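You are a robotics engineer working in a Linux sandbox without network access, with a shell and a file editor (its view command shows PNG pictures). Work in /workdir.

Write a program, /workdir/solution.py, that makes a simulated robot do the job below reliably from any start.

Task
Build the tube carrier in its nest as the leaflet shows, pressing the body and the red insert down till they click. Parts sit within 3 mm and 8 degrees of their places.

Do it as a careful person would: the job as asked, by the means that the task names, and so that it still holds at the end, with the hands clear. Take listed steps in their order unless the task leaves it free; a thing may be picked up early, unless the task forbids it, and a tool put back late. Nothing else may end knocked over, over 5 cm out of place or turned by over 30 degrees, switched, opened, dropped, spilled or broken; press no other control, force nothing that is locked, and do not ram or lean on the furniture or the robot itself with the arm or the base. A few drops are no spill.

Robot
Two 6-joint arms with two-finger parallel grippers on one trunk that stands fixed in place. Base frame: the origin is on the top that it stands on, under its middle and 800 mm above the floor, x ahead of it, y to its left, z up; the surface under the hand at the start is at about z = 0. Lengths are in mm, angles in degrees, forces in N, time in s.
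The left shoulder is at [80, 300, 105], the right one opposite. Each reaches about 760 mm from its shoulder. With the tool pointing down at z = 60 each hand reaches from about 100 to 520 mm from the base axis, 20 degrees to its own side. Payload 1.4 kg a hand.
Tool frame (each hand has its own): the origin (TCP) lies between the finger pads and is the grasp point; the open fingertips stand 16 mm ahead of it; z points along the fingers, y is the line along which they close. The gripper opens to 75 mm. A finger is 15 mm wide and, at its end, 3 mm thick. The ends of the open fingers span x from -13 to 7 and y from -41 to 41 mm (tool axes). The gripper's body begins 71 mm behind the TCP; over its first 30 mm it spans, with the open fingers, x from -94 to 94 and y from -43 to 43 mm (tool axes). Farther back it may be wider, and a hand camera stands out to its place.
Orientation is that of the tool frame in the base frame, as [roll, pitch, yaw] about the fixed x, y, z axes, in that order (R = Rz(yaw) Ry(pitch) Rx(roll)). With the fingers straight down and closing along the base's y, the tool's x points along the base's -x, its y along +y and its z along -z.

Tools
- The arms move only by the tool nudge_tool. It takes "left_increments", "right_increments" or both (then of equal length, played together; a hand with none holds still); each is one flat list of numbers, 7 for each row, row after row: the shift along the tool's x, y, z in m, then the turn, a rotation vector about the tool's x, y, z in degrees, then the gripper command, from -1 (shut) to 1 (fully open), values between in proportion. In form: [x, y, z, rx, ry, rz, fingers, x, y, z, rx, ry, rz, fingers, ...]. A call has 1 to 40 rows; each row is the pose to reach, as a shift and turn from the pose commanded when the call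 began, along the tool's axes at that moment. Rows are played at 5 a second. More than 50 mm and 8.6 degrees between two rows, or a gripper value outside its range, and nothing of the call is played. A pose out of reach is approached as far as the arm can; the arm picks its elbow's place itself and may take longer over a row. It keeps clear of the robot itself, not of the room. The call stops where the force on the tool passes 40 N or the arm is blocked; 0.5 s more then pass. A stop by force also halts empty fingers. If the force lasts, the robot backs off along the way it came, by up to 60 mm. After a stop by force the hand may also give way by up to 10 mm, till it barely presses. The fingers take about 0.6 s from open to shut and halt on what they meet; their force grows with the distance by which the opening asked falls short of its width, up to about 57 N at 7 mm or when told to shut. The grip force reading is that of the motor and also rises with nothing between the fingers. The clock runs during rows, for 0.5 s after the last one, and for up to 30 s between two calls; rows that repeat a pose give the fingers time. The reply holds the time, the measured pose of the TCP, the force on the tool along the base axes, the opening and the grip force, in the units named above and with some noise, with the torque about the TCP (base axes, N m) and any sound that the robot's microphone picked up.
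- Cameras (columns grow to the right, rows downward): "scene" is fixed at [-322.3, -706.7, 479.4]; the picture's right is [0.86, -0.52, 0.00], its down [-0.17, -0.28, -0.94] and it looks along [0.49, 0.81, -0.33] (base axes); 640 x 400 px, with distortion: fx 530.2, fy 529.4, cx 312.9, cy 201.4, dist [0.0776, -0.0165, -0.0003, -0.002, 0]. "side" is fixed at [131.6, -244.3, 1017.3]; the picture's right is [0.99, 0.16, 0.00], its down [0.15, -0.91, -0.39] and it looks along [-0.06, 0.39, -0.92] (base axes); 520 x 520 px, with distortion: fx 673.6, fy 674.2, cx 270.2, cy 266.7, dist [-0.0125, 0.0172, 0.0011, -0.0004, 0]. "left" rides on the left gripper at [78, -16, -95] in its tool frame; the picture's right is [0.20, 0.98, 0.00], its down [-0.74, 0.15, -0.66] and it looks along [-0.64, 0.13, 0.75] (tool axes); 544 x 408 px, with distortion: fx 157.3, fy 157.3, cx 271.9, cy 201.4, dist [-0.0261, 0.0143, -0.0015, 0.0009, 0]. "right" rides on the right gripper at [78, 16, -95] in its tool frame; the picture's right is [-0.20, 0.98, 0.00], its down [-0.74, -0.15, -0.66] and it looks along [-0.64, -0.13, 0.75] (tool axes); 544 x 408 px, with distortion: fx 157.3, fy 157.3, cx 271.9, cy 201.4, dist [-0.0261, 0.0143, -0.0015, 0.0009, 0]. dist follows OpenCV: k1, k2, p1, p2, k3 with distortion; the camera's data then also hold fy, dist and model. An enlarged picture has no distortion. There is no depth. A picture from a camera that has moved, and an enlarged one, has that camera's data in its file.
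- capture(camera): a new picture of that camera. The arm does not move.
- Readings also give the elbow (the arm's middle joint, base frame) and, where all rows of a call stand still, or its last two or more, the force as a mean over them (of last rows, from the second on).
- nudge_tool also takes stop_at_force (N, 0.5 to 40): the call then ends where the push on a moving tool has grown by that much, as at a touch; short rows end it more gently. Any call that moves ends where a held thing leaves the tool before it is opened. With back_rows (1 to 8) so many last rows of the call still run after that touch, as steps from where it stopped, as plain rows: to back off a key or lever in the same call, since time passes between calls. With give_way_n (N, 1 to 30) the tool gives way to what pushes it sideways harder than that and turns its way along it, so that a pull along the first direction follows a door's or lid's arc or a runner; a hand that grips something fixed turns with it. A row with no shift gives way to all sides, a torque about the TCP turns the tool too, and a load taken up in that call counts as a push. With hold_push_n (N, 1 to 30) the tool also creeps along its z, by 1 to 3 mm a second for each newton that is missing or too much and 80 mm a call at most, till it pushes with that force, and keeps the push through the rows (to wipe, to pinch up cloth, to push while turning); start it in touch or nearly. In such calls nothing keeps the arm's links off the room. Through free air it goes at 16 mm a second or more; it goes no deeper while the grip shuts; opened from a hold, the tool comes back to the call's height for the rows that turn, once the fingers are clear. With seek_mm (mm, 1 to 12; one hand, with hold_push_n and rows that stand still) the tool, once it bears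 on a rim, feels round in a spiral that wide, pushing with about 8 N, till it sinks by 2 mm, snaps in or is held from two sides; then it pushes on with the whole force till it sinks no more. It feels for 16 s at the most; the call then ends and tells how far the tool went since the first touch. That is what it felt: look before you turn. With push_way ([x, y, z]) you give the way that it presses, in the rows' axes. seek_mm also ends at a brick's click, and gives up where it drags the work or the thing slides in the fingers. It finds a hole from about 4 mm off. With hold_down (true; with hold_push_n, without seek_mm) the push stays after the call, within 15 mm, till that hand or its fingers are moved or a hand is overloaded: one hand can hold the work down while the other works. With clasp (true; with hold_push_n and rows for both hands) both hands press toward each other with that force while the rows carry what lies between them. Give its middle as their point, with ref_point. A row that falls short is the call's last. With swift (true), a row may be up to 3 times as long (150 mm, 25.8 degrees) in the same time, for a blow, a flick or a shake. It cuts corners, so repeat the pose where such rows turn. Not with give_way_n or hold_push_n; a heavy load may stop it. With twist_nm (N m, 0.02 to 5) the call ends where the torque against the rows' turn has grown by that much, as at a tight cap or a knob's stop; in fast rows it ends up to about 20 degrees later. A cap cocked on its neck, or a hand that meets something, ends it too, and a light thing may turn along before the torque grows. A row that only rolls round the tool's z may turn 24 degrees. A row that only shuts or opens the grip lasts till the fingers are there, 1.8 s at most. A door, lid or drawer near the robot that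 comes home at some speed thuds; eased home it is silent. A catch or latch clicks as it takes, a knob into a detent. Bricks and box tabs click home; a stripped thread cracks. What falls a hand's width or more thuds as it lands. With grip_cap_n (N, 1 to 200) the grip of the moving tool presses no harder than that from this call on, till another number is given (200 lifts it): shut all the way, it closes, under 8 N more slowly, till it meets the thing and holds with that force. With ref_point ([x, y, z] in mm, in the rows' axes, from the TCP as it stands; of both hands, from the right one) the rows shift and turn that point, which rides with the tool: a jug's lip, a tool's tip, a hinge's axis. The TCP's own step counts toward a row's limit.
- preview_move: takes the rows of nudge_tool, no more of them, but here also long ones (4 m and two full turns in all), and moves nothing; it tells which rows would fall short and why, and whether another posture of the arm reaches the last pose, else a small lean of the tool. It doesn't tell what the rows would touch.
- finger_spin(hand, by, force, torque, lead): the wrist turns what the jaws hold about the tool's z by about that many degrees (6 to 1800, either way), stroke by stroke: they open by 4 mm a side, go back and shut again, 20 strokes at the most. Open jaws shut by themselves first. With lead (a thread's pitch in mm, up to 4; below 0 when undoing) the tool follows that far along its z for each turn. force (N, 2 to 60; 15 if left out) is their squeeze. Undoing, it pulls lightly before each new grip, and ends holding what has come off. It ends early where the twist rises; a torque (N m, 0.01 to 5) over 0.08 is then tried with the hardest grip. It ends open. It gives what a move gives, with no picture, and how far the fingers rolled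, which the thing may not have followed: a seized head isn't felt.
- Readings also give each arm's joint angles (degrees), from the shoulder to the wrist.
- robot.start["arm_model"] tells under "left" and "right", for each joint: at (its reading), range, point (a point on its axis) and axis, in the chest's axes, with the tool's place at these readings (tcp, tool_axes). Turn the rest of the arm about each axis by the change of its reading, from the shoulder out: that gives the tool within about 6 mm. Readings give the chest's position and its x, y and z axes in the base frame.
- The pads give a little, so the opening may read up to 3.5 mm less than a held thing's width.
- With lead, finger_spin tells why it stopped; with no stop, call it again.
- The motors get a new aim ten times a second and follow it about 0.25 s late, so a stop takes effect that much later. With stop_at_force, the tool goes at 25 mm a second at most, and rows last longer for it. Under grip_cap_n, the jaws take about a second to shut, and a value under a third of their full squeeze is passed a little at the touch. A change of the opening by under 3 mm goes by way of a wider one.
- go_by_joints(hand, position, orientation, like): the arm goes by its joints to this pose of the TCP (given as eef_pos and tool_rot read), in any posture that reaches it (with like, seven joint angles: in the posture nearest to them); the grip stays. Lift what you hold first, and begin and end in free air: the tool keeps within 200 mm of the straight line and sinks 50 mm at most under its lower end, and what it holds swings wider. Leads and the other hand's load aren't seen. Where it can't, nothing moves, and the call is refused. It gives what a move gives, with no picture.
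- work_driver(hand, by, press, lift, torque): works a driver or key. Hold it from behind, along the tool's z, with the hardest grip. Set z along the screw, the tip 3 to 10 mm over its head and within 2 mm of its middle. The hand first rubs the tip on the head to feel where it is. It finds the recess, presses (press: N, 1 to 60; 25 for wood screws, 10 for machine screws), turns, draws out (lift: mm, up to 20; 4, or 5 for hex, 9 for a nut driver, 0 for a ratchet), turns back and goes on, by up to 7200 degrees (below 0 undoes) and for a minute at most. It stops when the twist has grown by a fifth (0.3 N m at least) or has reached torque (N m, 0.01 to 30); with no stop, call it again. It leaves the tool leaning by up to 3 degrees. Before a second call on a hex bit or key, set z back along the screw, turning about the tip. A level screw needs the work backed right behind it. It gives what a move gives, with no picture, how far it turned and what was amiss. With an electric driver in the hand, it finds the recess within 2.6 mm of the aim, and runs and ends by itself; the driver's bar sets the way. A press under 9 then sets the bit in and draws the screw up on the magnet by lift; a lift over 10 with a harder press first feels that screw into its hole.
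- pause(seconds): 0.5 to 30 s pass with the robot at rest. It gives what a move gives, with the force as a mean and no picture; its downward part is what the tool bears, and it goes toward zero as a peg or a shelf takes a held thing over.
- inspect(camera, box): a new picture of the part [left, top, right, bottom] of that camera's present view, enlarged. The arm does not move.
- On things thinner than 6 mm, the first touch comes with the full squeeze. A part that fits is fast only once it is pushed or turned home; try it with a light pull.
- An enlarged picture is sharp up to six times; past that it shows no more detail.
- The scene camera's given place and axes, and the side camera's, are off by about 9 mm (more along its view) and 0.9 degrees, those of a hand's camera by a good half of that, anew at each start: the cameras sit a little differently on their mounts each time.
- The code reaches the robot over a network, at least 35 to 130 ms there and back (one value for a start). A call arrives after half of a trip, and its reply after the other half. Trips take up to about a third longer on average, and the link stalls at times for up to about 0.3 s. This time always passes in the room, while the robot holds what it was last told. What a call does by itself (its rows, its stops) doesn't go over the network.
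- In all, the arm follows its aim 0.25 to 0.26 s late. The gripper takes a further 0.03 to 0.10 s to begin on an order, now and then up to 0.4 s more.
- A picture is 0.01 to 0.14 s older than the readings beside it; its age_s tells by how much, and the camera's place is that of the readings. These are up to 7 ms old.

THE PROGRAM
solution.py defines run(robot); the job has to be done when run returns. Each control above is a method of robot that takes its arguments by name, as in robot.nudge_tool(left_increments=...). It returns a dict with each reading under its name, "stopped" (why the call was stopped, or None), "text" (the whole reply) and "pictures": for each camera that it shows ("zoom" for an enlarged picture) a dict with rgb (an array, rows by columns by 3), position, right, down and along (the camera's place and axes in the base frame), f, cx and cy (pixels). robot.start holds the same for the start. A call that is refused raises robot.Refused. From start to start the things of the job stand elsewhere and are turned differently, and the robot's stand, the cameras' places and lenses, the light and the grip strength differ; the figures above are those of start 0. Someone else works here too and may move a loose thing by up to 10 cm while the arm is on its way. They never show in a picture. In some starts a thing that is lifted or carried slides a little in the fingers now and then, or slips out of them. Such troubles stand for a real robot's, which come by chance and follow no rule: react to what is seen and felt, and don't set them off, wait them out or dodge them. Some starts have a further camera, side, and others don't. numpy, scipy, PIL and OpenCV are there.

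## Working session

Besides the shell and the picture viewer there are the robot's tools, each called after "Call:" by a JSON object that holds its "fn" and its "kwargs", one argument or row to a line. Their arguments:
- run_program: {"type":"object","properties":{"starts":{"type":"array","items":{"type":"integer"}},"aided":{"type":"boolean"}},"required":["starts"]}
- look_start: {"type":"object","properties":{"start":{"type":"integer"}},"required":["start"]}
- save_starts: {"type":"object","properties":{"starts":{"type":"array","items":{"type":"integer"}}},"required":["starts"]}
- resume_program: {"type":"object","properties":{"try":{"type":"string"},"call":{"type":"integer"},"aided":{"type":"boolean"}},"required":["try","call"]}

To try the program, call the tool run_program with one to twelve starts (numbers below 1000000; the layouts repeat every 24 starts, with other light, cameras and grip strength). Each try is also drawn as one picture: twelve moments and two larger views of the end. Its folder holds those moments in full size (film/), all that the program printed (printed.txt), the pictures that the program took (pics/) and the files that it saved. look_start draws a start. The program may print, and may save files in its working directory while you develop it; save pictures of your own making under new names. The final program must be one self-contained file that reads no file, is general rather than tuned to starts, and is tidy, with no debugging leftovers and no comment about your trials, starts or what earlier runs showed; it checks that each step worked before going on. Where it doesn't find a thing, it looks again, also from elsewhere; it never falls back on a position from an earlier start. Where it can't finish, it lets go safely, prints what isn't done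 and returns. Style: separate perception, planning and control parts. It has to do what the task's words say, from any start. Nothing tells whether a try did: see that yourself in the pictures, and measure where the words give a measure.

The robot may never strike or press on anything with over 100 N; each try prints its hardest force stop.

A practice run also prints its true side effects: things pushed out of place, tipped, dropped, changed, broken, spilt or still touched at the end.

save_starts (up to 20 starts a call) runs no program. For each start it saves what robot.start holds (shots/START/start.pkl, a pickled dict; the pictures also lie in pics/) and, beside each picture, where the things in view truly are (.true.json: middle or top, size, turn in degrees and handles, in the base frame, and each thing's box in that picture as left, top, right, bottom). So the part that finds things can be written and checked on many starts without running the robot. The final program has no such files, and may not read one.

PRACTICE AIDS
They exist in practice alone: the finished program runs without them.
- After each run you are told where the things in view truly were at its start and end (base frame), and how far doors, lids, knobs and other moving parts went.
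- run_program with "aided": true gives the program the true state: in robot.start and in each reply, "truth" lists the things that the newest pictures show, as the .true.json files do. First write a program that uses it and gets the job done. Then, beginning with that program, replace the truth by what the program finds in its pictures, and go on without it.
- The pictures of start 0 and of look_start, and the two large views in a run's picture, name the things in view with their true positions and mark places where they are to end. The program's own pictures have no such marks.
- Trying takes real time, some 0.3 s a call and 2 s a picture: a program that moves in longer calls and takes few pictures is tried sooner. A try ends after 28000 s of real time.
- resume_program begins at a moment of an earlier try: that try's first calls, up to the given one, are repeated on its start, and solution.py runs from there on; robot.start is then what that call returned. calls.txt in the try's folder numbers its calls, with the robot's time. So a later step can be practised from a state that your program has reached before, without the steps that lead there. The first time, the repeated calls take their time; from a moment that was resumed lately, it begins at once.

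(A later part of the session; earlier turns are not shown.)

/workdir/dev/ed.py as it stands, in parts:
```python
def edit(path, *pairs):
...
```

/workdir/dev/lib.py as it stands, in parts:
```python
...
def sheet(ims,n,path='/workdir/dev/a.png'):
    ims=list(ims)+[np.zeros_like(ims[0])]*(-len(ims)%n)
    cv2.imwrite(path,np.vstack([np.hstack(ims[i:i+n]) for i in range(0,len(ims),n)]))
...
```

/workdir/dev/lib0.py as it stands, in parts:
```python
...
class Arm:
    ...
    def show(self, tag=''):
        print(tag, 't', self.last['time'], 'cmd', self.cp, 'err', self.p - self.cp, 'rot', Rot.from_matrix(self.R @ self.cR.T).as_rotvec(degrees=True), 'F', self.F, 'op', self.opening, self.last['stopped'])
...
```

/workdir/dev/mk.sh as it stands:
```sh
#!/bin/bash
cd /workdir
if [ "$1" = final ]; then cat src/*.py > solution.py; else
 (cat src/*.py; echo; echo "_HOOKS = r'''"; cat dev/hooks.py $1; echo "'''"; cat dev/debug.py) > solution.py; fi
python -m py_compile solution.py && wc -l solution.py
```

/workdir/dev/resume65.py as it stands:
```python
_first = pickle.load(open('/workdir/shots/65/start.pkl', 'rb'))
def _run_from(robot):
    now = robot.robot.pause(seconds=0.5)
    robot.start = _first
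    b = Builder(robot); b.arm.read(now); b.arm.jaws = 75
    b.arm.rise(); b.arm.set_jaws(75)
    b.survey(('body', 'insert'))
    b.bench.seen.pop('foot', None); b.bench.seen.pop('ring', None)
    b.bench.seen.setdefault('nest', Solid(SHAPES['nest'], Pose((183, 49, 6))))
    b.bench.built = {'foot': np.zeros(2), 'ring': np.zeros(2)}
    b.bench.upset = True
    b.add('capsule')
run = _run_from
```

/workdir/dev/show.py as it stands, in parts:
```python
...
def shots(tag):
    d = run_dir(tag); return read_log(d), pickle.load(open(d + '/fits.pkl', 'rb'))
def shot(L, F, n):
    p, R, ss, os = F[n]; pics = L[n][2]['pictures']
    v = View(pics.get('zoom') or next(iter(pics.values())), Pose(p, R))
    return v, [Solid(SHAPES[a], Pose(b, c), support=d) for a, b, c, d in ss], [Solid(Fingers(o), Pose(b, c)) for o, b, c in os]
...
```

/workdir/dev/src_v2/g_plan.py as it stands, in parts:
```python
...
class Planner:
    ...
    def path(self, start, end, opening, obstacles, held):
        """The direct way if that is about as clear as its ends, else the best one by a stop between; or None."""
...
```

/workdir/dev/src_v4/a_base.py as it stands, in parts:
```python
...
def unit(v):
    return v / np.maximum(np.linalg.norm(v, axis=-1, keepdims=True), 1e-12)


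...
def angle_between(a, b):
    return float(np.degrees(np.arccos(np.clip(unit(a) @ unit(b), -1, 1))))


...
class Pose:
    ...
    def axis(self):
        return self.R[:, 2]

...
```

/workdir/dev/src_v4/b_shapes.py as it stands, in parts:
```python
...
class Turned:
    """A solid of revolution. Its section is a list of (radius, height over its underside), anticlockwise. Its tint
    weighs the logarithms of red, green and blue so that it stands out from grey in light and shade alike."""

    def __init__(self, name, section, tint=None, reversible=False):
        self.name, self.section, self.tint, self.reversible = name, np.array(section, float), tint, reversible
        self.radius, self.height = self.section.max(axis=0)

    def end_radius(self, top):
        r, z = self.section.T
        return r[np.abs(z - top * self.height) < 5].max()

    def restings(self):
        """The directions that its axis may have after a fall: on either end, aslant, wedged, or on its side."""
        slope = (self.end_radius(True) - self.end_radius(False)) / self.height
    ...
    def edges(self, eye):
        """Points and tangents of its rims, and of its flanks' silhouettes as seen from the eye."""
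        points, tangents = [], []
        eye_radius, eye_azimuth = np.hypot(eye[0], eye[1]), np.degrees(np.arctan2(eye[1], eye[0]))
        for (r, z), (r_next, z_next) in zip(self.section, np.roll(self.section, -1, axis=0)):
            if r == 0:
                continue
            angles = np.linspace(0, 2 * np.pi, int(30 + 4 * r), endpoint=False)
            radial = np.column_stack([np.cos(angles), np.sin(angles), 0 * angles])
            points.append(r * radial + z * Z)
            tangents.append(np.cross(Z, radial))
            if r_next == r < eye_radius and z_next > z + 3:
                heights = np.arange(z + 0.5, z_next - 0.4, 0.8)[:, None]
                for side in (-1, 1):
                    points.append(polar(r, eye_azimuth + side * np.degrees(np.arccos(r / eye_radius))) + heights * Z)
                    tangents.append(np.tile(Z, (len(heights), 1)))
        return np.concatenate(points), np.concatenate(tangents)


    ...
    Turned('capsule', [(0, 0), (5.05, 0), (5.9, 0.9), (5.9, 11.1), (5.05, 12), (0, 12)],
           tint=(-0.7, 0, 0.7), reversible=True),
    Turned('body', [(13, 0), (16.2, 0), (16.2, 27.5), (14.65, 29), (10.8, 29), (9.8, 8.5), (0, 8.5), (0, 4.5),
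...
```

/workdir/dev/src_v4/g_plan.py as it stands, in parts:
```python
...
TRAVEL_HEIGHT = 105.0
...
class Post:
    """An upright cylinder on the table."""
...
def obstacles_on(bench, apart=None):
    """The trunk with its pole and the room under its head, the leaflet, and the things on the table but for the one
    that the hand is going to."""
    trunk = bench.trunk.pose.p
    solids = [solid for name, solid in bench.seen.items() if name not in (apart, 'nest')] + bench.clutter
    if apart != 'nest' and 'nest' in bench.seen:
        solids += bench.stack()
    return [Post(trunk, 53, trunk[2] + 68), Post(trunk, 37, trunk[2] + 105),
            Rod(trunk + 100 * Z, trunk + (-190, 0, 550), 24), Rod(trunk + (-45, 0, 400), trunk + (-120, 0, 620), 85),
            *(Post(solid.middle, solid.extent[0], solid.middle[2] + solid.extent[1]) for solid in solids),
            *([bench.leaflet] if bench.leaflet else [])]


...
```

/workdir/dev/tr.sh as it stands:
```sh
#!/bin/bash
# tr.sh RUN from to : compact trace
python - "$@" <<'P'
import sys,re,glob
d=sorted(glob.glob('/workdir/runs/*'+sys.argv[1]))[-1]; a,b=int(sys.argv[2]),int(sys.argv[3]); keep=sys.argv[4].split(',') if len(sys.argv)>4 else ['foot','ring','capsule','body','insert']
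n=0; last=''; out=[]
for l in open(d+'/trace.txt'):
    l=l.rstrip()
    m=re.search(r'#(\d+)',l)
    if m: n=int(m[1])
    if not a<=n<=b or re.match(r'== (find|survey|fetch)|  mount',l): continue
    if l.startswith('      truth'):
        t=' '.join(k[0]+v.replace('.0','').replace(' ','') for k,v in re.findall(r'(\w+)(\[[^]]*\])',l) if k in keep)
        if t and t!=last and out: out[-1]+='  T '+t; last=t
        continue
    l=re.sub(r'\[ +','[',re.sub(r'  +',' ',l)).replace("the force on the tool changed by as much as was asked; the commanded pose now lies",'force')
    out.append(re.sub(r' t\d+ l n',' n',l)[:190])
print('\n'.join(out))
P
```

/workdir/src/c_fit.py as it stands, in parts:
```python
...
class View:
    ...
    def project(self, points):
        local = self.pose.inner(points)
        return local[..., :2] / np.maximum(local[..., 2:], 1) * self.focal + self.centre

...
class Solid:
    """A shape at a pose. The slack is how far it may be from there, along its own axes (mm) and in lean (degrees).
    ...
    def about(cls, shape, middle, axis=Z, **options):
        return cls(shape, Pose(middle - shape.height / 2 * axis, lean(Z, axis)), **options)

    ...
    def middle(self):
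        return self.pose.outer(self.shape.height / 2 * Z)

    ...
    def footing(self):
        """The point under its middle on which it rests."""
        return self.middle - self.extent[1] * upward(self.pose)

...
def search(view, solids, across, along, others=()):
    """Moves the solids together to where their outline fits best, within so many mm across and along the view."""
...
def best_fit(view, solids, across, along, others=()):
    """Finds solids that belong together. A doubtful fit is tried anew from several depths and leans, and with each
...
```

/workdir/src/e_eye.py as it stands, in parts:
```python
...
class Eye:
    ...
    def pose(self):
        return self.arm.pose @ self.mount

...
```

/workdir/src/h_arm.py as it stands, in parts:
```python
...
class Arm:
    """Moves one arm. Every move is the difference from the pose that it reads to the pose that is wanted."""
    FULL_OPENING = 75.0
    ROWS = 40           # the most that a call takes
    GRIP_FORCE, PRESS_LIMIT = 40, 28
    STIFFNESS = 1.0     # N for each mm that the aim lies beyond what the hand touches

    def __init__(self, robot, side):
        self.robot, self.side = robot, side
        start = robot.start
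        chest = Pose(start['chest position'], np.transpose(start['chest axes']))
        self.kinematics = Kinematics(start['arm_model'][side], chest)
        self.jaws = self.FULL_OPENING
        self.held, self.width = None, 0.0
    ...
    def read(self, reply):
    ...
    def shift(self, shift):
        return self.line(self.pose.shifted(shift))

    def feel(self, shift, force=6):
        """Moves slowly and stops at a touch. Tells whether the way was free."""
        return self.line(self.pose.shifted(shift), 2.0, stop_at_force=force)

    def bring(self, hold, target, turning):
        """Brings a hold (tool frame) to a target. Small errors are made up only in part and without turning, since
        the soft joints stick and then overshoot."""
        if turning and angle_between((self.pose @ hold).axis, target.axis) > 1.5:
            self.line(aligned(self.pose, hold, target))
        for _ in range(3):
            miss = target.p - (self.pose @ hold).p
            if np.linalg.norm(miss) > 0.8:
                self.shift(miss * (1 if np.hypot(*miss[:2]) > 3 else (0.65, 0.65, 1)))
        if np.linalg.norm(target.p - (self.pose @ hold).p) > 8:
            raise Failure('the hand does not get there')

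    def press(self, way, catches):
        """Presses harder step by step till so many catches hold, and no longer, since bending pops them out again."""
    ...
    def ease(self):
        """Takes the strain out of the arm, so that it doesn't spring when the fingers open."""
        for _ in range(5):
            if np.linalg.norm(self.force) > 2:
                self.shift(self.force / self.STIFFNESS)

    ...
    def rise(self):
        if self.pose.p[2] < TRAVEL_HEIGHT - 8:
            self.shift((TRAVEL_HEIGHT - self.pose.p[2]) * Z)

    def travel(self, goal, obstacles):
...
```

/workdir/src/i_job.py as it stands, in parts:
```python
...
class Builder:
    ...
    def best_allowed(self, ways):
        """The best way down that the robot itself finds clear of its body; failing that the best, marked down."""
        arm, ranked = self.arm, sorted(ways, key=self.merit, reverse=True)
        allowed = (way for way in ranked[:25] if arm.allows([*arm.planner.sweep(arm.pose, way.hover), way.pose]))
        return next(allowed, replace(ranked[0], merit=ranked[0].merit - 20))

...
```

```bash
cd /workdir && cat dev/show.py && cat > dev/an53.py <<'EOF'
exec(open('/workdir/dev/show.py').read().split("if __name__")[0])
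import re
S=[]
for d in sorted(glob.glob('/workdir/runs/034_*')):
    L,F=shots(d.split('/')[-1]); ns=[int(m[1]) for m in re.finditer(r'#(\d+) look capsule p.*in tool',open(d+'/trace.txt').read())]
    S+=[shot(L,F,n) for n in ns[-3::2]]
L,F=shots('038_start65'); A=[shot(L,F,n) for n in (37,43,53,84,108)]
V={'now':[(0,0),(5.05,0),(5.9,.9),(5.9,11.1),(5.05,12),(0,12)],
 'both':[(0,0),(4.55,0),(5.05,0),(5.9,.9),(5.9,11.1),(5.05,12),(4.55,12),(0,12)],
 'both5.3':[(0,0),(4.55,0),(5.3,0),(5.9,.6),(5.9,11.4),(5.3,12),(4.55,12),(0,12)],
 'top4.55':[(0,0),(5.05,0),(5.9,.9),(5.9,11.1),(4.55,12),(0,12)],
 'sunk':[(0,0),(5.05,0),(5.9,.9),(5.9,11.1),(5.05,12),(4.55,11.6),(0,11.6)],
 'raised':[(0,0),(5.05,0),(5.9,.9),(5.9,11.1),(5.05,12),(4.55,12.3),(0,12.3)],
}
for k,sec in V.items():
    sh=Turned('capsule',sec,tint=(-.7,0,.7),reversible=True)
    f=lambda S:[best_fit(v,[Solid(sh,ss[0].pose,(5,5,5),2)],3,6,o)[0] for v,ss,o in S]
    a=f(S); b=f(A)
    print(k,'oblique sup %.3f dz %.1f'%(np.mean([x.support for x in a]),np.mean([x.middle[2]-s[1][0].middle[2] for x,s in zip(a,S)])),'axial',' '.join('%.2f@%.0f'%(x.support,x.footing[2]) for x in b))
ims=[]
for v,ss,o in S[:12]:
    c=v.project(ss[0].middle); h=1.7*6*v.focal/np.linalg.norm(ss[0].middle-v.pose.p); k=120/h
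    ims.append(cv2.warpAffine((255*(v.rgb[:,:,::-1]/255)**.7).astype('uint8'),np.array([[k,0,120-k*c[0]],[0,k,120-k*c[1]]]),(240,240),flags=cv2.INTER_CUBIC))
sheet(ims,6)
EOF
time python dev/an53.py
```

```text
# usage: show.py RUN n n n ...   -> dev/a.png with the fits drawn
exec(open('/workdir/dev/lib.py').read())
def run_dir(tag): return sorted(glob.glob('/workdir/runs/*%s' % tag))[-1]
def shots(tag):
    d = run_dir(tag); return read_log(d), pickle.load(open(d + '/fits.pkl', 'rb'))
def shot(L, F, n):
    p, R, ss, os = F[n]; pics = L[n][2]['pictures']
    v = View(pics.get('zoom') or next(iter(pics.values())), Pose(p, R))
    return v, [Solid(SHAPES[a], Pose(b, c), support=d) for a, b, c, d in ss], [Solid(Fingers(o), Pose(b, c)) for o, b, c in os]
def picture(v, solids, others, dots=True):
    im = (255 * (np.clip(v.rgb[:, :, ::-1], 0, 255) / 255) ** .8).astype('uint8').copy()
    for s in solids if dots else ():
        P, T = s.outline(v, [o for o in (*solids, *others) if o is not s])
        if len(P) == 0: continue
        uv = v.project(P); off, cl = find_edges(v, uv, v.normals(P, T), 2)
        for p, o, w in zip(uv, off, cl):
            cv2.circle(im, (int(p[0] * 16), int(p[1] * 16)), 14, (0, 255, 0) if w > .3 and abs(o) < 1 else (0, 255, 255), -1, cv2.LINE_AA, 4)
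    return cv2.resize(im, (544, 408))
if __name__ == '__main__' and 'show.py' in sys.argv[0]:
    ims = []
    for a in sys.argv[1:]:
        if 'start' in a: L, F = shots(a); tag = a; continue
        n = int(a); v, ss, os = shot(L, F, abs(n))
        ims.append(label(picture(v, ss, os, n > 0), '%s #%d ' % (tag, abs(n)) + ' '.join('%s %.2f' % (s.shape.name[:4], s.support) for s in ss)))
    sheet(ims, min(3, len(ims)) if len(ims) != 4 else 2)
now oblique sup 0.685 dz -0.1 axial 0.80@6 0.60@3 0.75@2 0.70@1 0.71@2
both oblique sup 0.648 dz 0.0 axial 0.79@4 0.65@5 0.69@2 0.62@3 0.78@6
both5.3 oblique sup 0.620 dz -1.2 axial 0.79@6 0.75@5 0.73@1 0.78@3 0.75@7
top4.55 oblique sup 0.614 dz -0.1 axial 0.96@6 0.93@5 0.94@5 0.95@4 0.85@3
sunk oblique sup 0.653 dz 0.0 axial 0.79@9 0.68@5 0.73@2 0.75@3 0.78@6
raised oblique sup 0.642 dz 0.1 axial 0.78@4 0.57@5 0.67@2 0.66@2 0.76@6
real	0m53.075s
user	0m52.234s
sys	0m1.044s
```

View /workdir/dev/a.png

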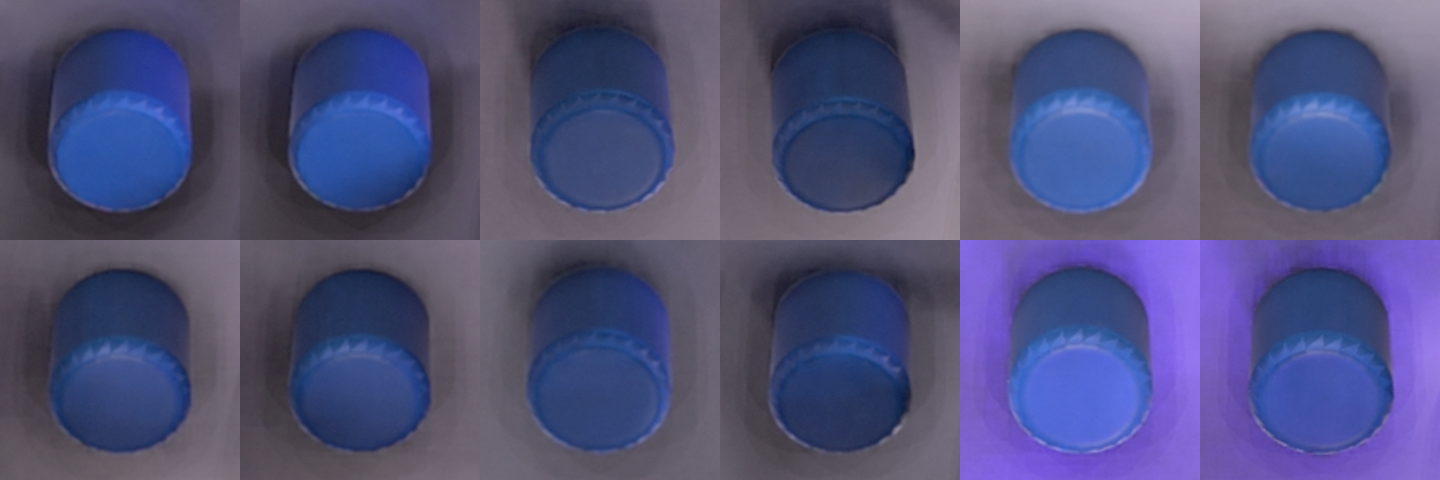

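```bash
cd /workdir && cat > dev/an54.py <<'EOF'
exec(open('/workdir/dev/show.py').read().split("if __name__")[0])
import re
S=[]
for d in sorted(glob.glob('/workdir/runs/034_*'))+glob.glob('/workdir/runs/038_*')+glob.glob('/workdir/runs/039_*'):
    L,F=shots(d.split('/')[-1]); ns=[int(m[1]) for m in re.finditer(r'#(\d+) look capsule p.*in tool',open(d+'/trace.txt').read())]
    if '034' in d: ns=ns[:2]+ns[-1:]
    else: ns=ns[::2]
    for n in ns:
        v,ss,o=shot(L,F,n)
        if ss[0].pose.axis[2]>.9: S.append((d[-11:],n,v,ss,o))
    del L,F
a=Turned('capsule',[(0,0),(5.05,0),(5.9,.9),(5.9,11.1),(5.05,12),(0,12)],tint=(-.7,0,.7),reversible=True)
b=Turned('capsule',[(0,0),(4.55,0),(5.9,.9),(5.9,11.1),(4.55,12),(0,12)],tint=(-.7,0,.7),reversible=True)
R=[]
for d,n,v,ss,o in S:
    ang=angle_between(v.pose.p-ss[0].middle,Z)
    f=[best_fit(v,[Solid.about(sh,ss[0].middle,slack=(5,5,5),lean_slack=.9)],3,6,o)[0] for sh in (a,b)]
    R.append((ang,np.linalg.norm(v.pose.p-ss[0].middle),f[0].support,f[1].support,f[0].footing[2],f[1].footing[2],'034' in d))
R=np.array(R)
for lo in range(0,45,5):
    m=(R[:,0]>=lo)&(R[:,0]<lo+5)
    if m.any(): print(lo,m.sum(),'n034',int(R[m,6].sum()),'dist %.0f'%R[m,1].mean(),'sup now %.2f min %.2f | disc %.2f min %.2f'%(R[m,2].mean(),R[m,2].min(),R[m,3].mean(),R[m,3].min()),'z now %.1f±%.1f disc %.1f±%.1f'%(R[m,4].mean(),R[m,4].std(),R[m,5].mean(),R[m,5].std()))
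EOF
time python dev/an54.py
```

```text
0 2 n034 0 dist 157 sup now 0.51 min 0.47 | disc 0.88 min 0.87 z now -4.5±11.7 disc 2.1±3.7
5 14 n034 0 dist 175 sup now 0.55 min 0.27 | disc 0.89 min 0.86 z now -2.9±9.0 disc 4.3±1.1
10 2 n034 0 dist 190 sup now 0.58 min 0.53 | disc 0.91 min 0.87 z now 2.4±3.9 disc 4.5±0.4
15 3 n034 0 dist 215 sup now 0.77 min 0.74 | disc 0.85 min 0.83 z now 6.6±0.9 disc 4.5±1.1
20 19 n034 17 dist 205 sup now 0.72 min 0.64 | disc 0.76 min 0.66 z now 5.8±3.0 disc 5.5±2.1
25 6 n034 6 dist 175 sup now 0.67 min 0.57 | disc 0.61 min 0.50 z now 5.2±2.2 disc 6.8±3.0
30 9 n034 7 dist 141 sup now 0.67 min 0.53 | disc 0.60 min 0.50 z now 4.6±2.0 disc 4.6±2.3
35 6 n034 6 dist 139 sup now 0.63 min 0.54 | disc 0.55 min 0.48 z now 5.1±1.4 disc 4.9±1.9
real	0m29.712s
user	0m28.907s
sys	0m1.045s
```

```bash
cd /workdir && dev/tr.sh 039_start65 440 480 | cut -c1-220
```

```text
 #446 n4 d[-1.4 5.7 -0.1] g21 -> p[51.1 45.5 107.1] F[-0.1 -1.5 1. ] op20.4  T f[183,51,15] c[47,48,6] b[148,197,15] i[256,95,14]
== grip #446 t490
 #447 look capsule p[45.7 35.7 -11.8] lean[2.9 10.9] sup 0.63 in tool [-47.9 9.2 109. ]
 #448 n4 d[-37. 9.4 61.3] g21 -> p[51.7 47.8 35.2] F[0.3 0.2 1.2] op20.4
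 #449 n1 d[-0.8 -0.2 -0.1] g21 -> p[53.1 48.9 34.4] F[0.5 -0.3 -0.3] op20.4
 #450 n1 d[0.6 -0.4 -0.3] g21 -> p[52.9 48.9 34.5] F[-0.2 0. -0.1] op20.4
 #451 look capsule p[43.5 37.6 -7. ] lean[3.7 10.8] sup 0.54 in tool [-7.2 1.4 43.4]
 #452 n1 d[-1.8 1.2 7.4] g21 -> p[52.2 46.3 28.4] F[1.2 0.7 1.4] op20.4
 #453 n1 d[-0.1 1.6 1.3] g21 -> p[50.7 48.5 26.4] F[0.3 0.8 0.5] op20.4
 #454 n1 d[0.8 -0.4 -0.3] g21 -> p[50.1 48.2 26.7] F[0. 0.4 -0.3] op20.4
 #455 look capsule p[42.2 37.6 -5.9] lean[3.7 10.8] sup 0.64 in tool [-4.6 -0.1 34.9]
 #456 n1 d[0.5 -0.1 1.4] g21 -> p[48.8 47. 26.5] F[0.3 -0.1 0.7] op20.4
 #457 n1 d[-0.5 0.1 0.7] g21 -> p[48.8 47. 26.6] F[0.6 -0.5 0.3] op20.4
 #458 n1 d[-0.5 0.1 0.8] g21 -> p[49.3 46.7 25.9] F[-0.1 0.2 -0.3] op20.4
 #459 look capsule p[42.4 37.9 -4.6] lean[3.7 9.9] sup 0.58 in tool [-5.1 0.6 32.1]
 #460 n5 d[-3. 0.6 8.8] g21 feel -> p[49.1 47.2 23.3] F[0.1 -0.8 -0.8] op20.4 {'stopped': "stopped in row 4 (left hand): force on the row's line, as far along as the tool got"}
 #461 look capsule p[42.4 38. -4.2] lean[4.5 9.9] sup 0.59 in tool [-3.7 -0.3 29.6]
 #462 n10 d[-7.3 1.1 16.8] g21 feel -> p[48.5 47.2 23.4] F[0.4 -0.1 0.5] op20.4 {'stopped': "stopped in row 3 (left hand): force on the row's line, as far along as the tool got"}
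 #463 n1 d[2.4 -0.6 -4.4] g21 -> p[47.8 49.1 26.2] F[0.9 -0.2 0.1] op20.4
 #464 look capsule p[42.1 37.9 -5.7] lean[4.5 9.9] sup 0.60 in tool [-5.6 -2.2 33.7]
 #465 n1 d[2.6 -3.4 1.8] g21 -> p[47.9 44.1 27.7] F[0. -0.5 -1.9] op20.4
 #466 n2 d[0. -0. -0.] g0 -> p[47.3 44.3 27.1] F[-0.6 0.2 -0.3] op10.6
 shut True op 10.6 want 11.8 upright pitch -19
 #467 n2 d[6.5 -0.3 -18.9] g0 -> p[47.2 44.7 32.5] F[-0.8 0. -0.1] op10.6 {'left hand out of reach, approached as far as the arm can': "row 1 (row 1: the arm would meet the robot's body; sho  T f[183,51,15] c[47,49,11] b
 #468 look || held capsule p[-8.5 2.1 32. ] lean[19.1 -1.2] sup 0.60
 #469 n4 d[34.5 -7.9 -63.3] g0 -> p[48. 44.9 32.5] F[0.2 0.4 0.5] op10.7 {'left hand out of reach, approached as far as the arm can': "row 1 (row 1: the arm would meet the robot's body; shor
== place capsule #469 t509  T f[183,51,15] c[47,48,12] b[148,197,15] i[256,95,14]
 #471 n30 d[-64.7 -83.1 -107.8] g0 -> p[79.2 100.4 74.7] F[0.1 0.2 0.6] op0.0 {'stopped': 'stopped in row 14 (left hand): the held thing left the tool; the commanded pose is now the measured  T f[183,51,15] c[126,61,6] b
#471 !! place: the capsule is not in the fingers
== recover #471 t516
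 #472 n2 d[-0. 0. 0.] g23 -> p[79. 100.5 74.3] F[-0.1 -0.3 0.6] op23.2
 #473 n2 d[6.4 -1.3 -30. ] g23 -> p[79.5 102.2 103. ] F[-0.3 -0.6 -0.1] op23.2
== pick capsule #473 t518
== get_over capsule #473 t518  T f[183,51,15] r[183,51,21] c[126,61,6] b[148,197,15] i[256,95,14]
 #476 n9 d[-46.6 224.6 -41.4] g75 -> p[242.1 265.6 125.3] F[0.2 -1.1 0.6] op75.2
 #479 n6 d[33.3 -104.1 1.4] g75 -> p[191.4 168.9 125.2] F[0.6 0.4 0.4] op75.2
```

```bash
cd /workdir && cat > dev/e11.py <<'EOF'
import sys; sys.path.insert(0,'/workdir/dev')
from ed import edit
edit('src/b_shapes.py',
 ('''    weighs the logarithms of red, green and blue so that it stands out from grey in light and shade alike."""

    def __init__(self, name, section, tint=None, reversible=False):
        self.name, self.section, self.tint, self.reversible = name, np.array(section, float), tint, reversible
''','''    weighs the logarithms of red, green and blue so that it stands out from grey in light and shade alike. A disc of a
    given radius on its ends shows instead of their rims when it is seen end-on."""

    def __init__(self, name, section, tint=None, reversible=False, disc=None):
        self.name, self.section = name, np.array(section, float)
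        self.tint, self.reversible, self.disc = tint, reversible, disc
'''),
 ('''            if r == 0:
                continue
''','''            if r == 0:
                continue
            if self.disc and z in (0, self.height) and eye_radius < 0.4 * abs(eye[2]):
                r = self.disc
'''),
 ("tint=(-0.7, 0, 0.7), reversible=True),","tint=(-0.7, 0, 0.7), reversible=True, disc=4.55),"))
edit('src/g_plan.py',
 ('''    """The trunk with its pole and the room under its head, the leaflet, and the things on the table but for the one
    that the hand is going to."""''','''    """The trunk as seen and as the robot itself reckons it, its pole and the room under its head, the leaflet, and the
    things on the table but for the one that the hand is going to."""'''),
 ("    return [Post(trunk, 53, trunk[2] + 68), Post(trunk, 37, trunk[2] + 105),",
  "    return [Post(trunk, 53, trunk[2] + 68), Post(0 * Z, 53, 52), Post(trunk, 37, trunk[2] + 105),"))
edit('src/h_arm.py',
 ('''            if np.linalg.norm(miss) > 0.8:
                self.shift(miss * (1 if np.hypot(*miss[:2]) > 3 else (0.65, 0.65, 1)))
''','''            if np.linalg.norm(miss) > 0.8:
                self.shift(miss * (1 if np.hypot(*miss[:2]) > 3 else (0.65, 0.65, 1)))
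            if np.linalg.norm(self.force) > self.TOUCH:
                self.ease()
                break
'''),
 ("    GRIP_FORCE, PRESS_LIMIT = 40, 28\n","    GRIP_FORCE, PRESS_LIMIT, TOUCH = 40, 28, 6\n"),
 ("    def feel(self, shift, force=6):\n","    def feel(self, shift):\n"),
 ("stop_at_force=force)","stop_at_force=self.TOUCH)"),
 ('''        if self.pose.p[2] < TRAVEL_HEIGHT - 8:
            self.shift((TRAVEL_HEIGHT - self.pose.p[2]) * Z)
''','''        """Goes up to travelling height, and away from the trunk where that is in the way."""
        for _ in range(3):
            if self.pose.p[2] > TRAVEL_HEIGHT - 8 or self.shift((TRAVEL_HEIGHT - self.pose.p[2]) * Z):
                return
            self.shift(6 * unit(self.pose.p * (1, 1, 0)))
'''))
edit('src/i_job.py',("ranked[:25]","ranked[:12]"))
EOF
python dev/e11.py; grep -n "feel(" src/*.py; cat dev/hooks.py | head -120
```

```text
src/h_arm.py:79:    def feel(self, shift):
src/i_job.py:155:            if not arm.feel(target.p - (arm.pose @ hold).p):
src/i_job.py:166:        arm.feel(self.bench.seen[name].pose.p - (arm.pose @ hold).p - 12 * Z)
src/i_job.py:208:        arm.feel(-55 * Z)
src/i_job.py:239:                free = arm.feel(seat.outer((rest - 1) * Z) - arm.load()[0].pose.p)
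src/i_job.py:258:            arm.feel((host.height - 10 - seat.inner(arm.pose.outer(Fingers.CORNERS))[:, 2].min()) * up)
for m in ('survey', 'get_over', 'pick', 'place', 'grip', 'put_in', 'set_down', 'recover', 'withdraw', 'fetch', 'find', 'add'):
    if hasattr(Builder, m): _trace(Builder, m)
_trace(Bench, 'refresh', lambda b, r, e, n: _p('  refreshed trunk', _sol(b.trunk), 'clutter', [_sol(c) for c in b.clutter], 'leaflet', b.leaflet and b.leaflet.frame.p))
_trace(Eye, 'calibrate', lambda e, r: _p('  mount', e.mount.p, 'trust %.2f' % e.trust))
_V = [None]
_trace(Eye, 'zoom', lambda e, r, *a: _V.__setitem__(0, r))
_trace(Eye, 'wide', lambda e, r: _keep(r, [], [e.fingers()]))
def _ident(e, r, hints):
    _keep(_V[0], [r] if r else [], [e.fingers()])
    _p('  #%d identify' % _N[0], [(h.name, round(h.score, 2)) for h in hints], hints[0].base, '->', r and _sol(r))
_trace(Eye, 'identify', _ident)
_best_resting = best_resting
_R = [None]
def best_resting(*a):
    _R[0] = _best_resting(*a); return _R[0]
def _recog(e, ok, shape, middle, doubt, known):
    r = _R[0]
    _keep(_V[0], [r], [e.fingers()])
    _p('  #%d recognise near' % _N[0], middle, '->', _sol(r), 'axis', r.pose.axis * 10, 'mid', r.middle, 'ev %.0f' % r.evidence, 'OK' if ok else 'no')
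_trace(Eye, 'recognise', _recog)
def _look(e, r, solids, doubt, beside=()):
    _keep(_V[0], list(r) + e.arm.load(), [e.fingers()])
    t = '  #%d look ' % _N[0]
    if r: t += _sol(r[0]) + ''.join(' | %s %s %.2f' % (_name(s), r[0].pose.inner(s.pose.p), s.support) for s in r[1:])
    if r and _name(r[0]) != 'nest': t += ' in tool %s' % e.arm.pose.inner(r[0].pose.p)
    if e.arm.held:
        t += ' || held ' + _sol(e.arm.held)
        if r: w = e.arm.load()[0].pose; t += ' at %s lean %s' % (r[0].pose.inner(w.p), np.degrees(w.axis @ r[0].pose.R)[:2])
    _p(t)
_trace(Eye, 'look', _look)
_trace(Builder, 'ways_to_part', lambda b, r, n: _p('  way', b.arm.planner.stance(b.best(r).hover), 'clear %.0f merit %.0f open %.0f' % (b.best(r).clearance, b.best(r).merit, b.best(r).opening)) if r else _p('  no way'))
_trace(Bench, 'check_seat', lambda b, r, e, n: r or _s('#%d check_seat %s False' % (_N[0], n)))
_trace(Arm, 'shut_on', lambda a, r, part: _p('  shut', r, 'op %.1f want %.1f' % (a.opening, grip_width(part)), r and 'upright pitch %.0f' % upright_pitch(a.held)))
```

```bash
cd /workdir && python - <<'EOF'
import re,glob,numpy as np
# force norms after plain (non-feel) calls in ordinary runs
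v=[]
for d in sorted(glob.glob('runs/034_*')):
    for l in open(d+'/trace.txt'):
        m=re.search(r'F\[([^\]]*)\]',l)
        if m and 'stop_at' not in l:
            f=np.array([float(x) for x in m[1].split()]); v.append((np.linalg.norm(f),d[-8:],l[:150].strip()))
a=np.array([x[0] for x in v]); print(len(a),np.percentile(a,[50,90,95,99]))
print(open(d+'/trace.txt').read()[:1500])
EOF
```

```text
2133 [0.9539392  1.73666194 2.09475405 3.65752642]
== survey  #0 t0
      truth foot[83.0, 133.0, 9.0] ring[281.0, 145.0, 6.0] capsule[147.0, 130.0, 6.0] body[124.0, -34.0, 15.0] insert[263.0, 240.0, 14.0]
  mount [ 76.6 -18.  -94.6] trust 0.99
      truth foot[83.0, 133.0, 9.0] ring[281.0, 145.0, 6.0] capsule[147.0, 130.0, 6.0] body[124.0, -34.0, 15.0] insert[263.0, 240.0, 14.0]
      truth foot[83.0, 133.0, 9.0] ring[281.0, 145.0, 6.0] capsule[147.0, 130.0, 6.0] body[124.0, -34.0, 15.0] insert[263.0, 240.0, 14.0]
  #3 identify [('ring', 0.94), ('insert', 0.8), ('body', 0.75), ('foot', 0.7)] [274. 151.   0.] -> ring p[275.  150.3  -1.8] lean[-0.3 -0.7] sup 0.91
      truth foot[83.0, 133.0, 9.0] ring[281.0, 145.0, 6.0] capsule[147.0, 130.0, 6.0] body[124.0, -34.0, 15.0] insert[263.0, 240.0, 14.0]
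  #4 identify [('insert', 0.89), ('ring', 0.87), ('body', 0.85), ('foot', 0.8), ('capsule', 0.62)] [259. 245.   0.] -> insert p[260.1 245.4   2.1] lean[-0.5 -0.8] sup 0.92
      truth foot[83.0, 133.0, 9.0] ring[281.0, 145.0, 6.0] capsule[147.0, 130.0, 6.0] body[124.0, -34.0, 15.0] insert[263.0, 240.0, 14.0]
   #6 t8 l n3 d[ 63.2 -28.9   2.6] g75  -> p[243.7 267.6 125.2] F[-1.  -0.4  1. ] op74.9 
      truth foot[83.0, 133.0, 9.0] ring[281.0, 145.0, 6.0] capsule[147.0, 130.0, 6.0] body[124.0, -34.0, 15.0] insert[263.0, 240.0, 14.0]
  mount [ 76.6 -18.  -94.6] trust 0.99
      truth foot[83.0, 133.0, 9.0] ring[281.0, 145.0, 6.0] capsule[147.0, 130.0, 6.0] body[124.0, -34.0, 15.0] insert[263.0, 240.0, 14.0]
      truth foot[83.0, 133.
```

```bash
cd /workdir && python - <<'EOF'
import re,glob,numpy as np
v=[]
for d in sorted(glob.glob('runs/03[0-9]_*')):
    try: f_=open(d+'/trace.txt')
    except: continue
    for l in f_:
        m=re.search(r'-> p\[([^\]]*)\] F\[([^\]]*)\]',l)
        if m and 'stopped' not in l:
            p=[float(x) for x in m[1].split()]; f=np.array([float(x) for x in m[2].split()])
            if p[2]>75: v.append((np.linalg.norm(f),d[-12:],l[:150].strip()))
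a=np.array([x[0] for x in v]); print(len(a),np.percentile(a,[50,90,95,99,99.9]))
for x in sorted(v,reverse=True)[:8]: print(x)
EOF
```

```text
1245 [1.06770783 1.89841337 2.25388115 3.15692518 4.08646274]
(np.float64(5.631163290120435), '/031_start27', "#330 t382 l n1 d[-0.1 -0.   4. ] g0  -> p[110.  -16.6  75.1] F[0.5 1.1 5.5] op25.5 {'heard': 'snap'}")
(np.float64(4.096339829652808), '/034_start58', "#245 t216 l n1 d[ 0.  -0.1  4. ] g0  -> p[186.   56.   75.9] F[-1.1 -0.6  3.9] op25.9 {'heard': 'snap'}")
(np.float64(4.05585995813465), '/034_start49', "#304 t289 l n1 d[0.  0.1 4. ] g0  -> p[191.4  67.1  76.1] F[ 0.6 -0.3  4. ] op25.5 {'heard': 'snap'}")
(np.float64(3.867815921162743), '/031_start27', '#276 t325 l n9 d[-78.4  78.1   7.1] g42  -> p[ 136.4 -120.1  109. ] F[-0.2  3.6 -1.4] op42.6')
(np.float64(3.5637059362410923), '/031_start27', '#303 t360 l n3 d[ -1.1  -3.4 -40.2] g0  -> p[ 141.5 -117.9  109. ] F[ 0.9 -3.3  1. ] op25.5')
(np.float64(3.4539832078341086), '/034_start51', '#150 t188 l n7 d[-59.4 -13.   -1.7] g28  -> p[ 194.3 -108.3  110.2] F[-0.6  3.1 -1.4] op28.4')
(np.float64(3.432200460346103), '/034_start51', '#157 t199 l n1 d[-2.6  0.6  1.7] g28  -> p[ 194.8 -108.3  104.3] F[-2.   2.7 -0.7] op28.4')
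(np.float64(3.371943060017473), '/034_start49', '#202 t189 l n8 d[ -84.2 -109.1  -10.5] g48  -> p[137.  -62.2 109.6] F[-1.   2.9 -1.4] op48.7')
```

```bash
cd /workdir && dev/mk.sh dev/resume65.py
```

```text
1823 solution.py
```

Call:
{"fn": "resume_program", "kwargs": {
  "try": "036_start65",
  "call": 170,
  "aided": true
}}

```text
start 65: the program ran to its end; ended at 291 s after 106 calls; force stops 0; side effects: none; picture: runs/040_start65/film.png
truly, at the start (base frame, mm): ribbed carrier foot middle [110.0, 99.0, 9.0], turned 20.0 degrees; brass ballast ring middle [134.0, -100.0, 6.0], turned 119.0 degrees; blue chip capsule middle [109.0, -18.0, 6.0], turned 16.0 degrees; numbered carrier body middle [148.0, 197.0, 15.0], turned -115.0 degrees; red funnel insert middle [256.0, 95.0, 14.0], turned -148.0 degrees; red plug middle [377.0, -327.0, 7.0], turned -90.0 degrees; red plug middle [377.0, -263.0, 7.0], turned -90.0 degrees; blue plug middle [377.0, -393.0, 7.0], turned -90.0 degrees; green plug middle [377.0, -197.0, 7.0], turned -90.0 degrees; carrier leaflet middle [447.0, 228.0, 133.0], turned -88.0 degrees; red lead middle [250.0, -295.0, 3.0]; green plug middle [377.0, -133.0, 7.0], turned -90.0 degrees; green lead middle [250.0, -165.0, 3.0]
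truly, at the end (base frame, mm): ribbed carrier foot middle [183.0, 49.0, 15.0], turned 21.0 degrees; brass ballast ring middle [183.0, 49.0, 21.0], turned 85.0 degrees; blue chip capsule middle [184.0, 49.0, 21.0], turned -91.0 degrees; numbered carrier body middle [148.0, 197.0, 15.0], turned -115.0 degrees; red funnel insert middle [256.0, 95.0, 14.0], turned -148.0 degrees; red plug middle [377.0, -327.0, 7.0], turned -90.0 degrees; red plug middle [377.0, -263.0, 7.0], turned -90.0 degrees; blue plug middle [377.0, -393.0, 7.0], turned -90.0 degrees; green plug middle [377.0, -197.0, 7.0], turned -90.0 degrees; red lead middle [250.0, -295.0, 3.0]; green plug middle [377.0, -133.0, 7.0], turned -90.0 degrees; green lead middle [250.0, -165.0, 3.0]; carrier leaflet middle [447.0, 228.0, 133.0], turned -88.0 degrees
#48 stopped in row 25 (left hand): the held thing left the tool; the comma thud
#48 !! place: the capsule is not in the fingers
END calls 105 pics 37 t 291 real 223 cpu 55 mem 171
```

```bash
cd /workdir && dev/tr.sh 040_start65 0 60 | cut -c1-200
```

```text
 #1 n2 d[-0. 0. -0.] g75 -> p[104.2 -28.1 102.2] F[0.9 0.5 0.2] op75.2  T f[183,49,15] r[183,50,21] c[54,48,6] b[148,197,15] i[256,95,14]
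 #4 identify [('foot', 0.96), ('body', 0.93), ('ring', 0.92), ('nest', 0.86), ('insert', 0.85)] [185. 38. 0.] -> ring p[178.9 38.6 19.6] lean[-1.3 2.2] sup 0.72
 #5 identify [('ring', 0.92), ('body', 0.92), ('insert', 0.91), ('foot', 0.86)] [270. 87. 0.] -> insert p[250.5 82.3 4.6] lean[-0.9 2.2] sup 0.88
 #7 n15 d[241. 219.1 -31.7] g75 -> p[243.5 268. 124.4] F[1.5 -0.7 0.6] op75.2
 #9 identify [('body', 0.88), ('foot', 0.83)] [149. 200. 0.] -> body p[149.8 200.4 0.6] lean[-1.3 -0.4] sup 0.85
== add capsule #9 t171
== pick capsule #9 t171
== get_over capsule #9 t171
 #12 n1 d[1.3 -0.5 -0.6] g75 -> p[241.7 267.7 124.8] F[-0.3 0.5 -0.7] op75.2
 #15 n6 d[32.9 -106. 0.3] g75 -> p[190.9 169.7 126.6] F[0.8 -0.4 0.1] op75.2
 #17 identify [('capsule', 0.92)] [53. 44. 0.] -> capsule p[55.3 46.2 3.4] lean[-1.2 0.4] sup 0.78
 way [248.6 -89.7 105. 128.4 -27.3] clear 14 merit 2 open 28
 #20 n15 d[10.4 -175.3 22.2] g28 -> p[60.8 51.6 103.2] F[1.7 -0.2 0.7] op28.2
 #22 recognise near [55.2 46.2 9.4] -> capsule p[50.9 37.7 6.3] lean[-0.8 -5.7] sup 0.89 axis [-0.1 -1. 9.9] mid [50.8 37.1 12.3] ev 7 OK
 refreshed trunk trunk p[0. 0. 0.] lean[0. 0.] sup 0.00 clutter [] leaflet [328.9 323.4 0. ]
 way [259.4 -90.7 105. 129.9 -23.8] clear 7 merit -2 open 49
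 #26 n1 d[9.7 -6.3 2.9] g49 -> p[54.9 42. 105.6] F[0.2 0. -0.6] op49.3
== grip #26 t207
 #27 look capsule p[50.7 38. 3.5] lean[-0.8 -5.7] sup 0.86 in tool [-37.2 -6.6 95. ]
 #28 n3 d[-21.3 -6.8 48.9] g49 -> p[56. 36.9 53.9] F[0.5 0. 0.1] op49.3
 #29 n1 d[-1.6 0.6 1.4] g49 -> p[55.9 38.3 51.4] F[-0.3 0. 0.7] op49.3
 #30 n1 d[-0. 0. -0.7] g49 -> p[55.4 38.6 51. ] F[-0.6 -0.3 -0.2] op49.3
 #31 look capsule p[48.7 39.4 3.6] lean[-0.8 -6.5] sup 0.78 in tool [-15.5 1.8 45.3]
 #32 n1 d[-5.3 1.3 10.7] g49 -> p[54.8 40.1 41.7] F[-0.2 0.7 0.3] op49.3
 #33 n1 d[-1. 0.2 2.3] g49 -> p[54.7 40. 38.5] F[0.8 -0.2 0.5] op49.3
 #34 n1 d[0.2 0.4 -0.6] g49 -> p[55.2 40.1 38.5] F[-1.4 -0.3 0.3] op49.3
 #35 n1 d[0.5 0.6 -0.5] g49 -> p[54.5 40.6 38.4] F[-0.2 -0.2 -0.4] op49.3
 #36 look capsule p[48.7 39.6 4.6] lean[-0.8 -7.3] sup 0.71 in tool [-8.8 0.2 33.2]
 #37 look capsule p[48.7 40. 3.8] lean[-0.8 -8.1] sup 0.74 in tool [-9.4 0.4 33.8]
 #38 n7 d[-5.9 0.4 10.5] g49 feel -> p[54.4 42.8 28.3] F[0.3 0.4 1. ] op49.3
 #39 n1 d[-0.7 -0.4 1.6] g49 -> p[54.7 43.2 25.3] F[0.5 0. 1.1] op49.3
 #40 n1 d[0.8 -0.2 -1. ] g49 -> p[54. 43.2 25.2] F[0.7 1. 0.1] op49.3
 #41 n1 d[0.6 -0.6 -1.3] g49 -> p[53.4 43.4 26. ] F[0.2 0.1 -0.4] op49.3
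 #42 look capsule p[48.1 40.4 3.2] lean[0.1 -8. ] sup 0.68 in tool [-3.5 -0.8 23.4]
 #43 n2 d[0. 0. 0.] g0 -> p[54.7 43.1 26.2] F[-0.7 -0.3 -0.7] op10.7  T f[183,49,15] r[183,50,21] c[53,49,6] b[148,197,15] i[256,95,14]
 shut True op 10.7 want 11.8 upright pitch -28
 #44 n2 d[9.4 -0.5 -17.6] g0 -> p[55.7 41.4 44.4] F[0.6 -0.4 -0.2] op10.7  T f[183,49,15] r[183,50,21] c[54,47,24] b[148,197,15] i[256,95,14]
 #45 look || held capsule p[-0.1 -1. 20.5] lean[23.6 4.3] sup 0.78
 #46 n4 d[23.6 5.3 -55.6] g0 -> p[56.2 41. 105.1] F[-0.3 0. -1.1] op10.7  T f[183,49,15] r[183,50,21] c[54,46,85] b[148,197,15] i[256,95,14]
== place capsule #46 t225
 #48 n29 d[-85.1 -75.6 -43.3] g0 -> p[111.4 110.7 106.1] F[-0.1 1. 0.4] op0.1 {'stopped': 'stopped in row 25 (left hand): the held thing left the tool; the commanded pose is now the measured  T f[183,
#48 !! place: the capsule is not in the fingers
== recover #48 t234
 #49 n2 d[-0. 0. 0.] g23 -> p[111.4 111.2 106.4] F[-0.1 0.7 0.6] op22.9
== pick capsule #49 t235
== get_over capsule #49 t235
 #52 n14 d[159.9 127.9 2. ] g75 -> p[242.7 268.6 124.9] F[1.5 -0.1 0.9] op75.2
 #55 n6 d[33.4 -107.2 -0.9] g75 -> p[191.3 169.8 126.4] F[1.3 -0.6 0.8] op75.2
 #57 identify [('capsule', 0.9)] [109. 31. 0.] -> capsule p[109.6 33.5 3.7] lean[-1.4 0.5] sup 0.90
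 way [271.1 -79.5 105. 0.1 0.8] clear 22 merit 16 open 28
 #60 n7 d[-36.4 -155. 22.5] g28 -> p[108.5 33.1 106.7] F[0.6 0.5 0.3] op27.3
```

```bash
cd /workdir && rm -rf dev/src_v5 && cp -r src dev/src_v5 && dev/mk.sh; df -h /workdir | tail -1; du -sh runs
```

```text
1810 solution.py
/dev/vda        252G  8.4G   73G  11% /
6.8G	runs
```

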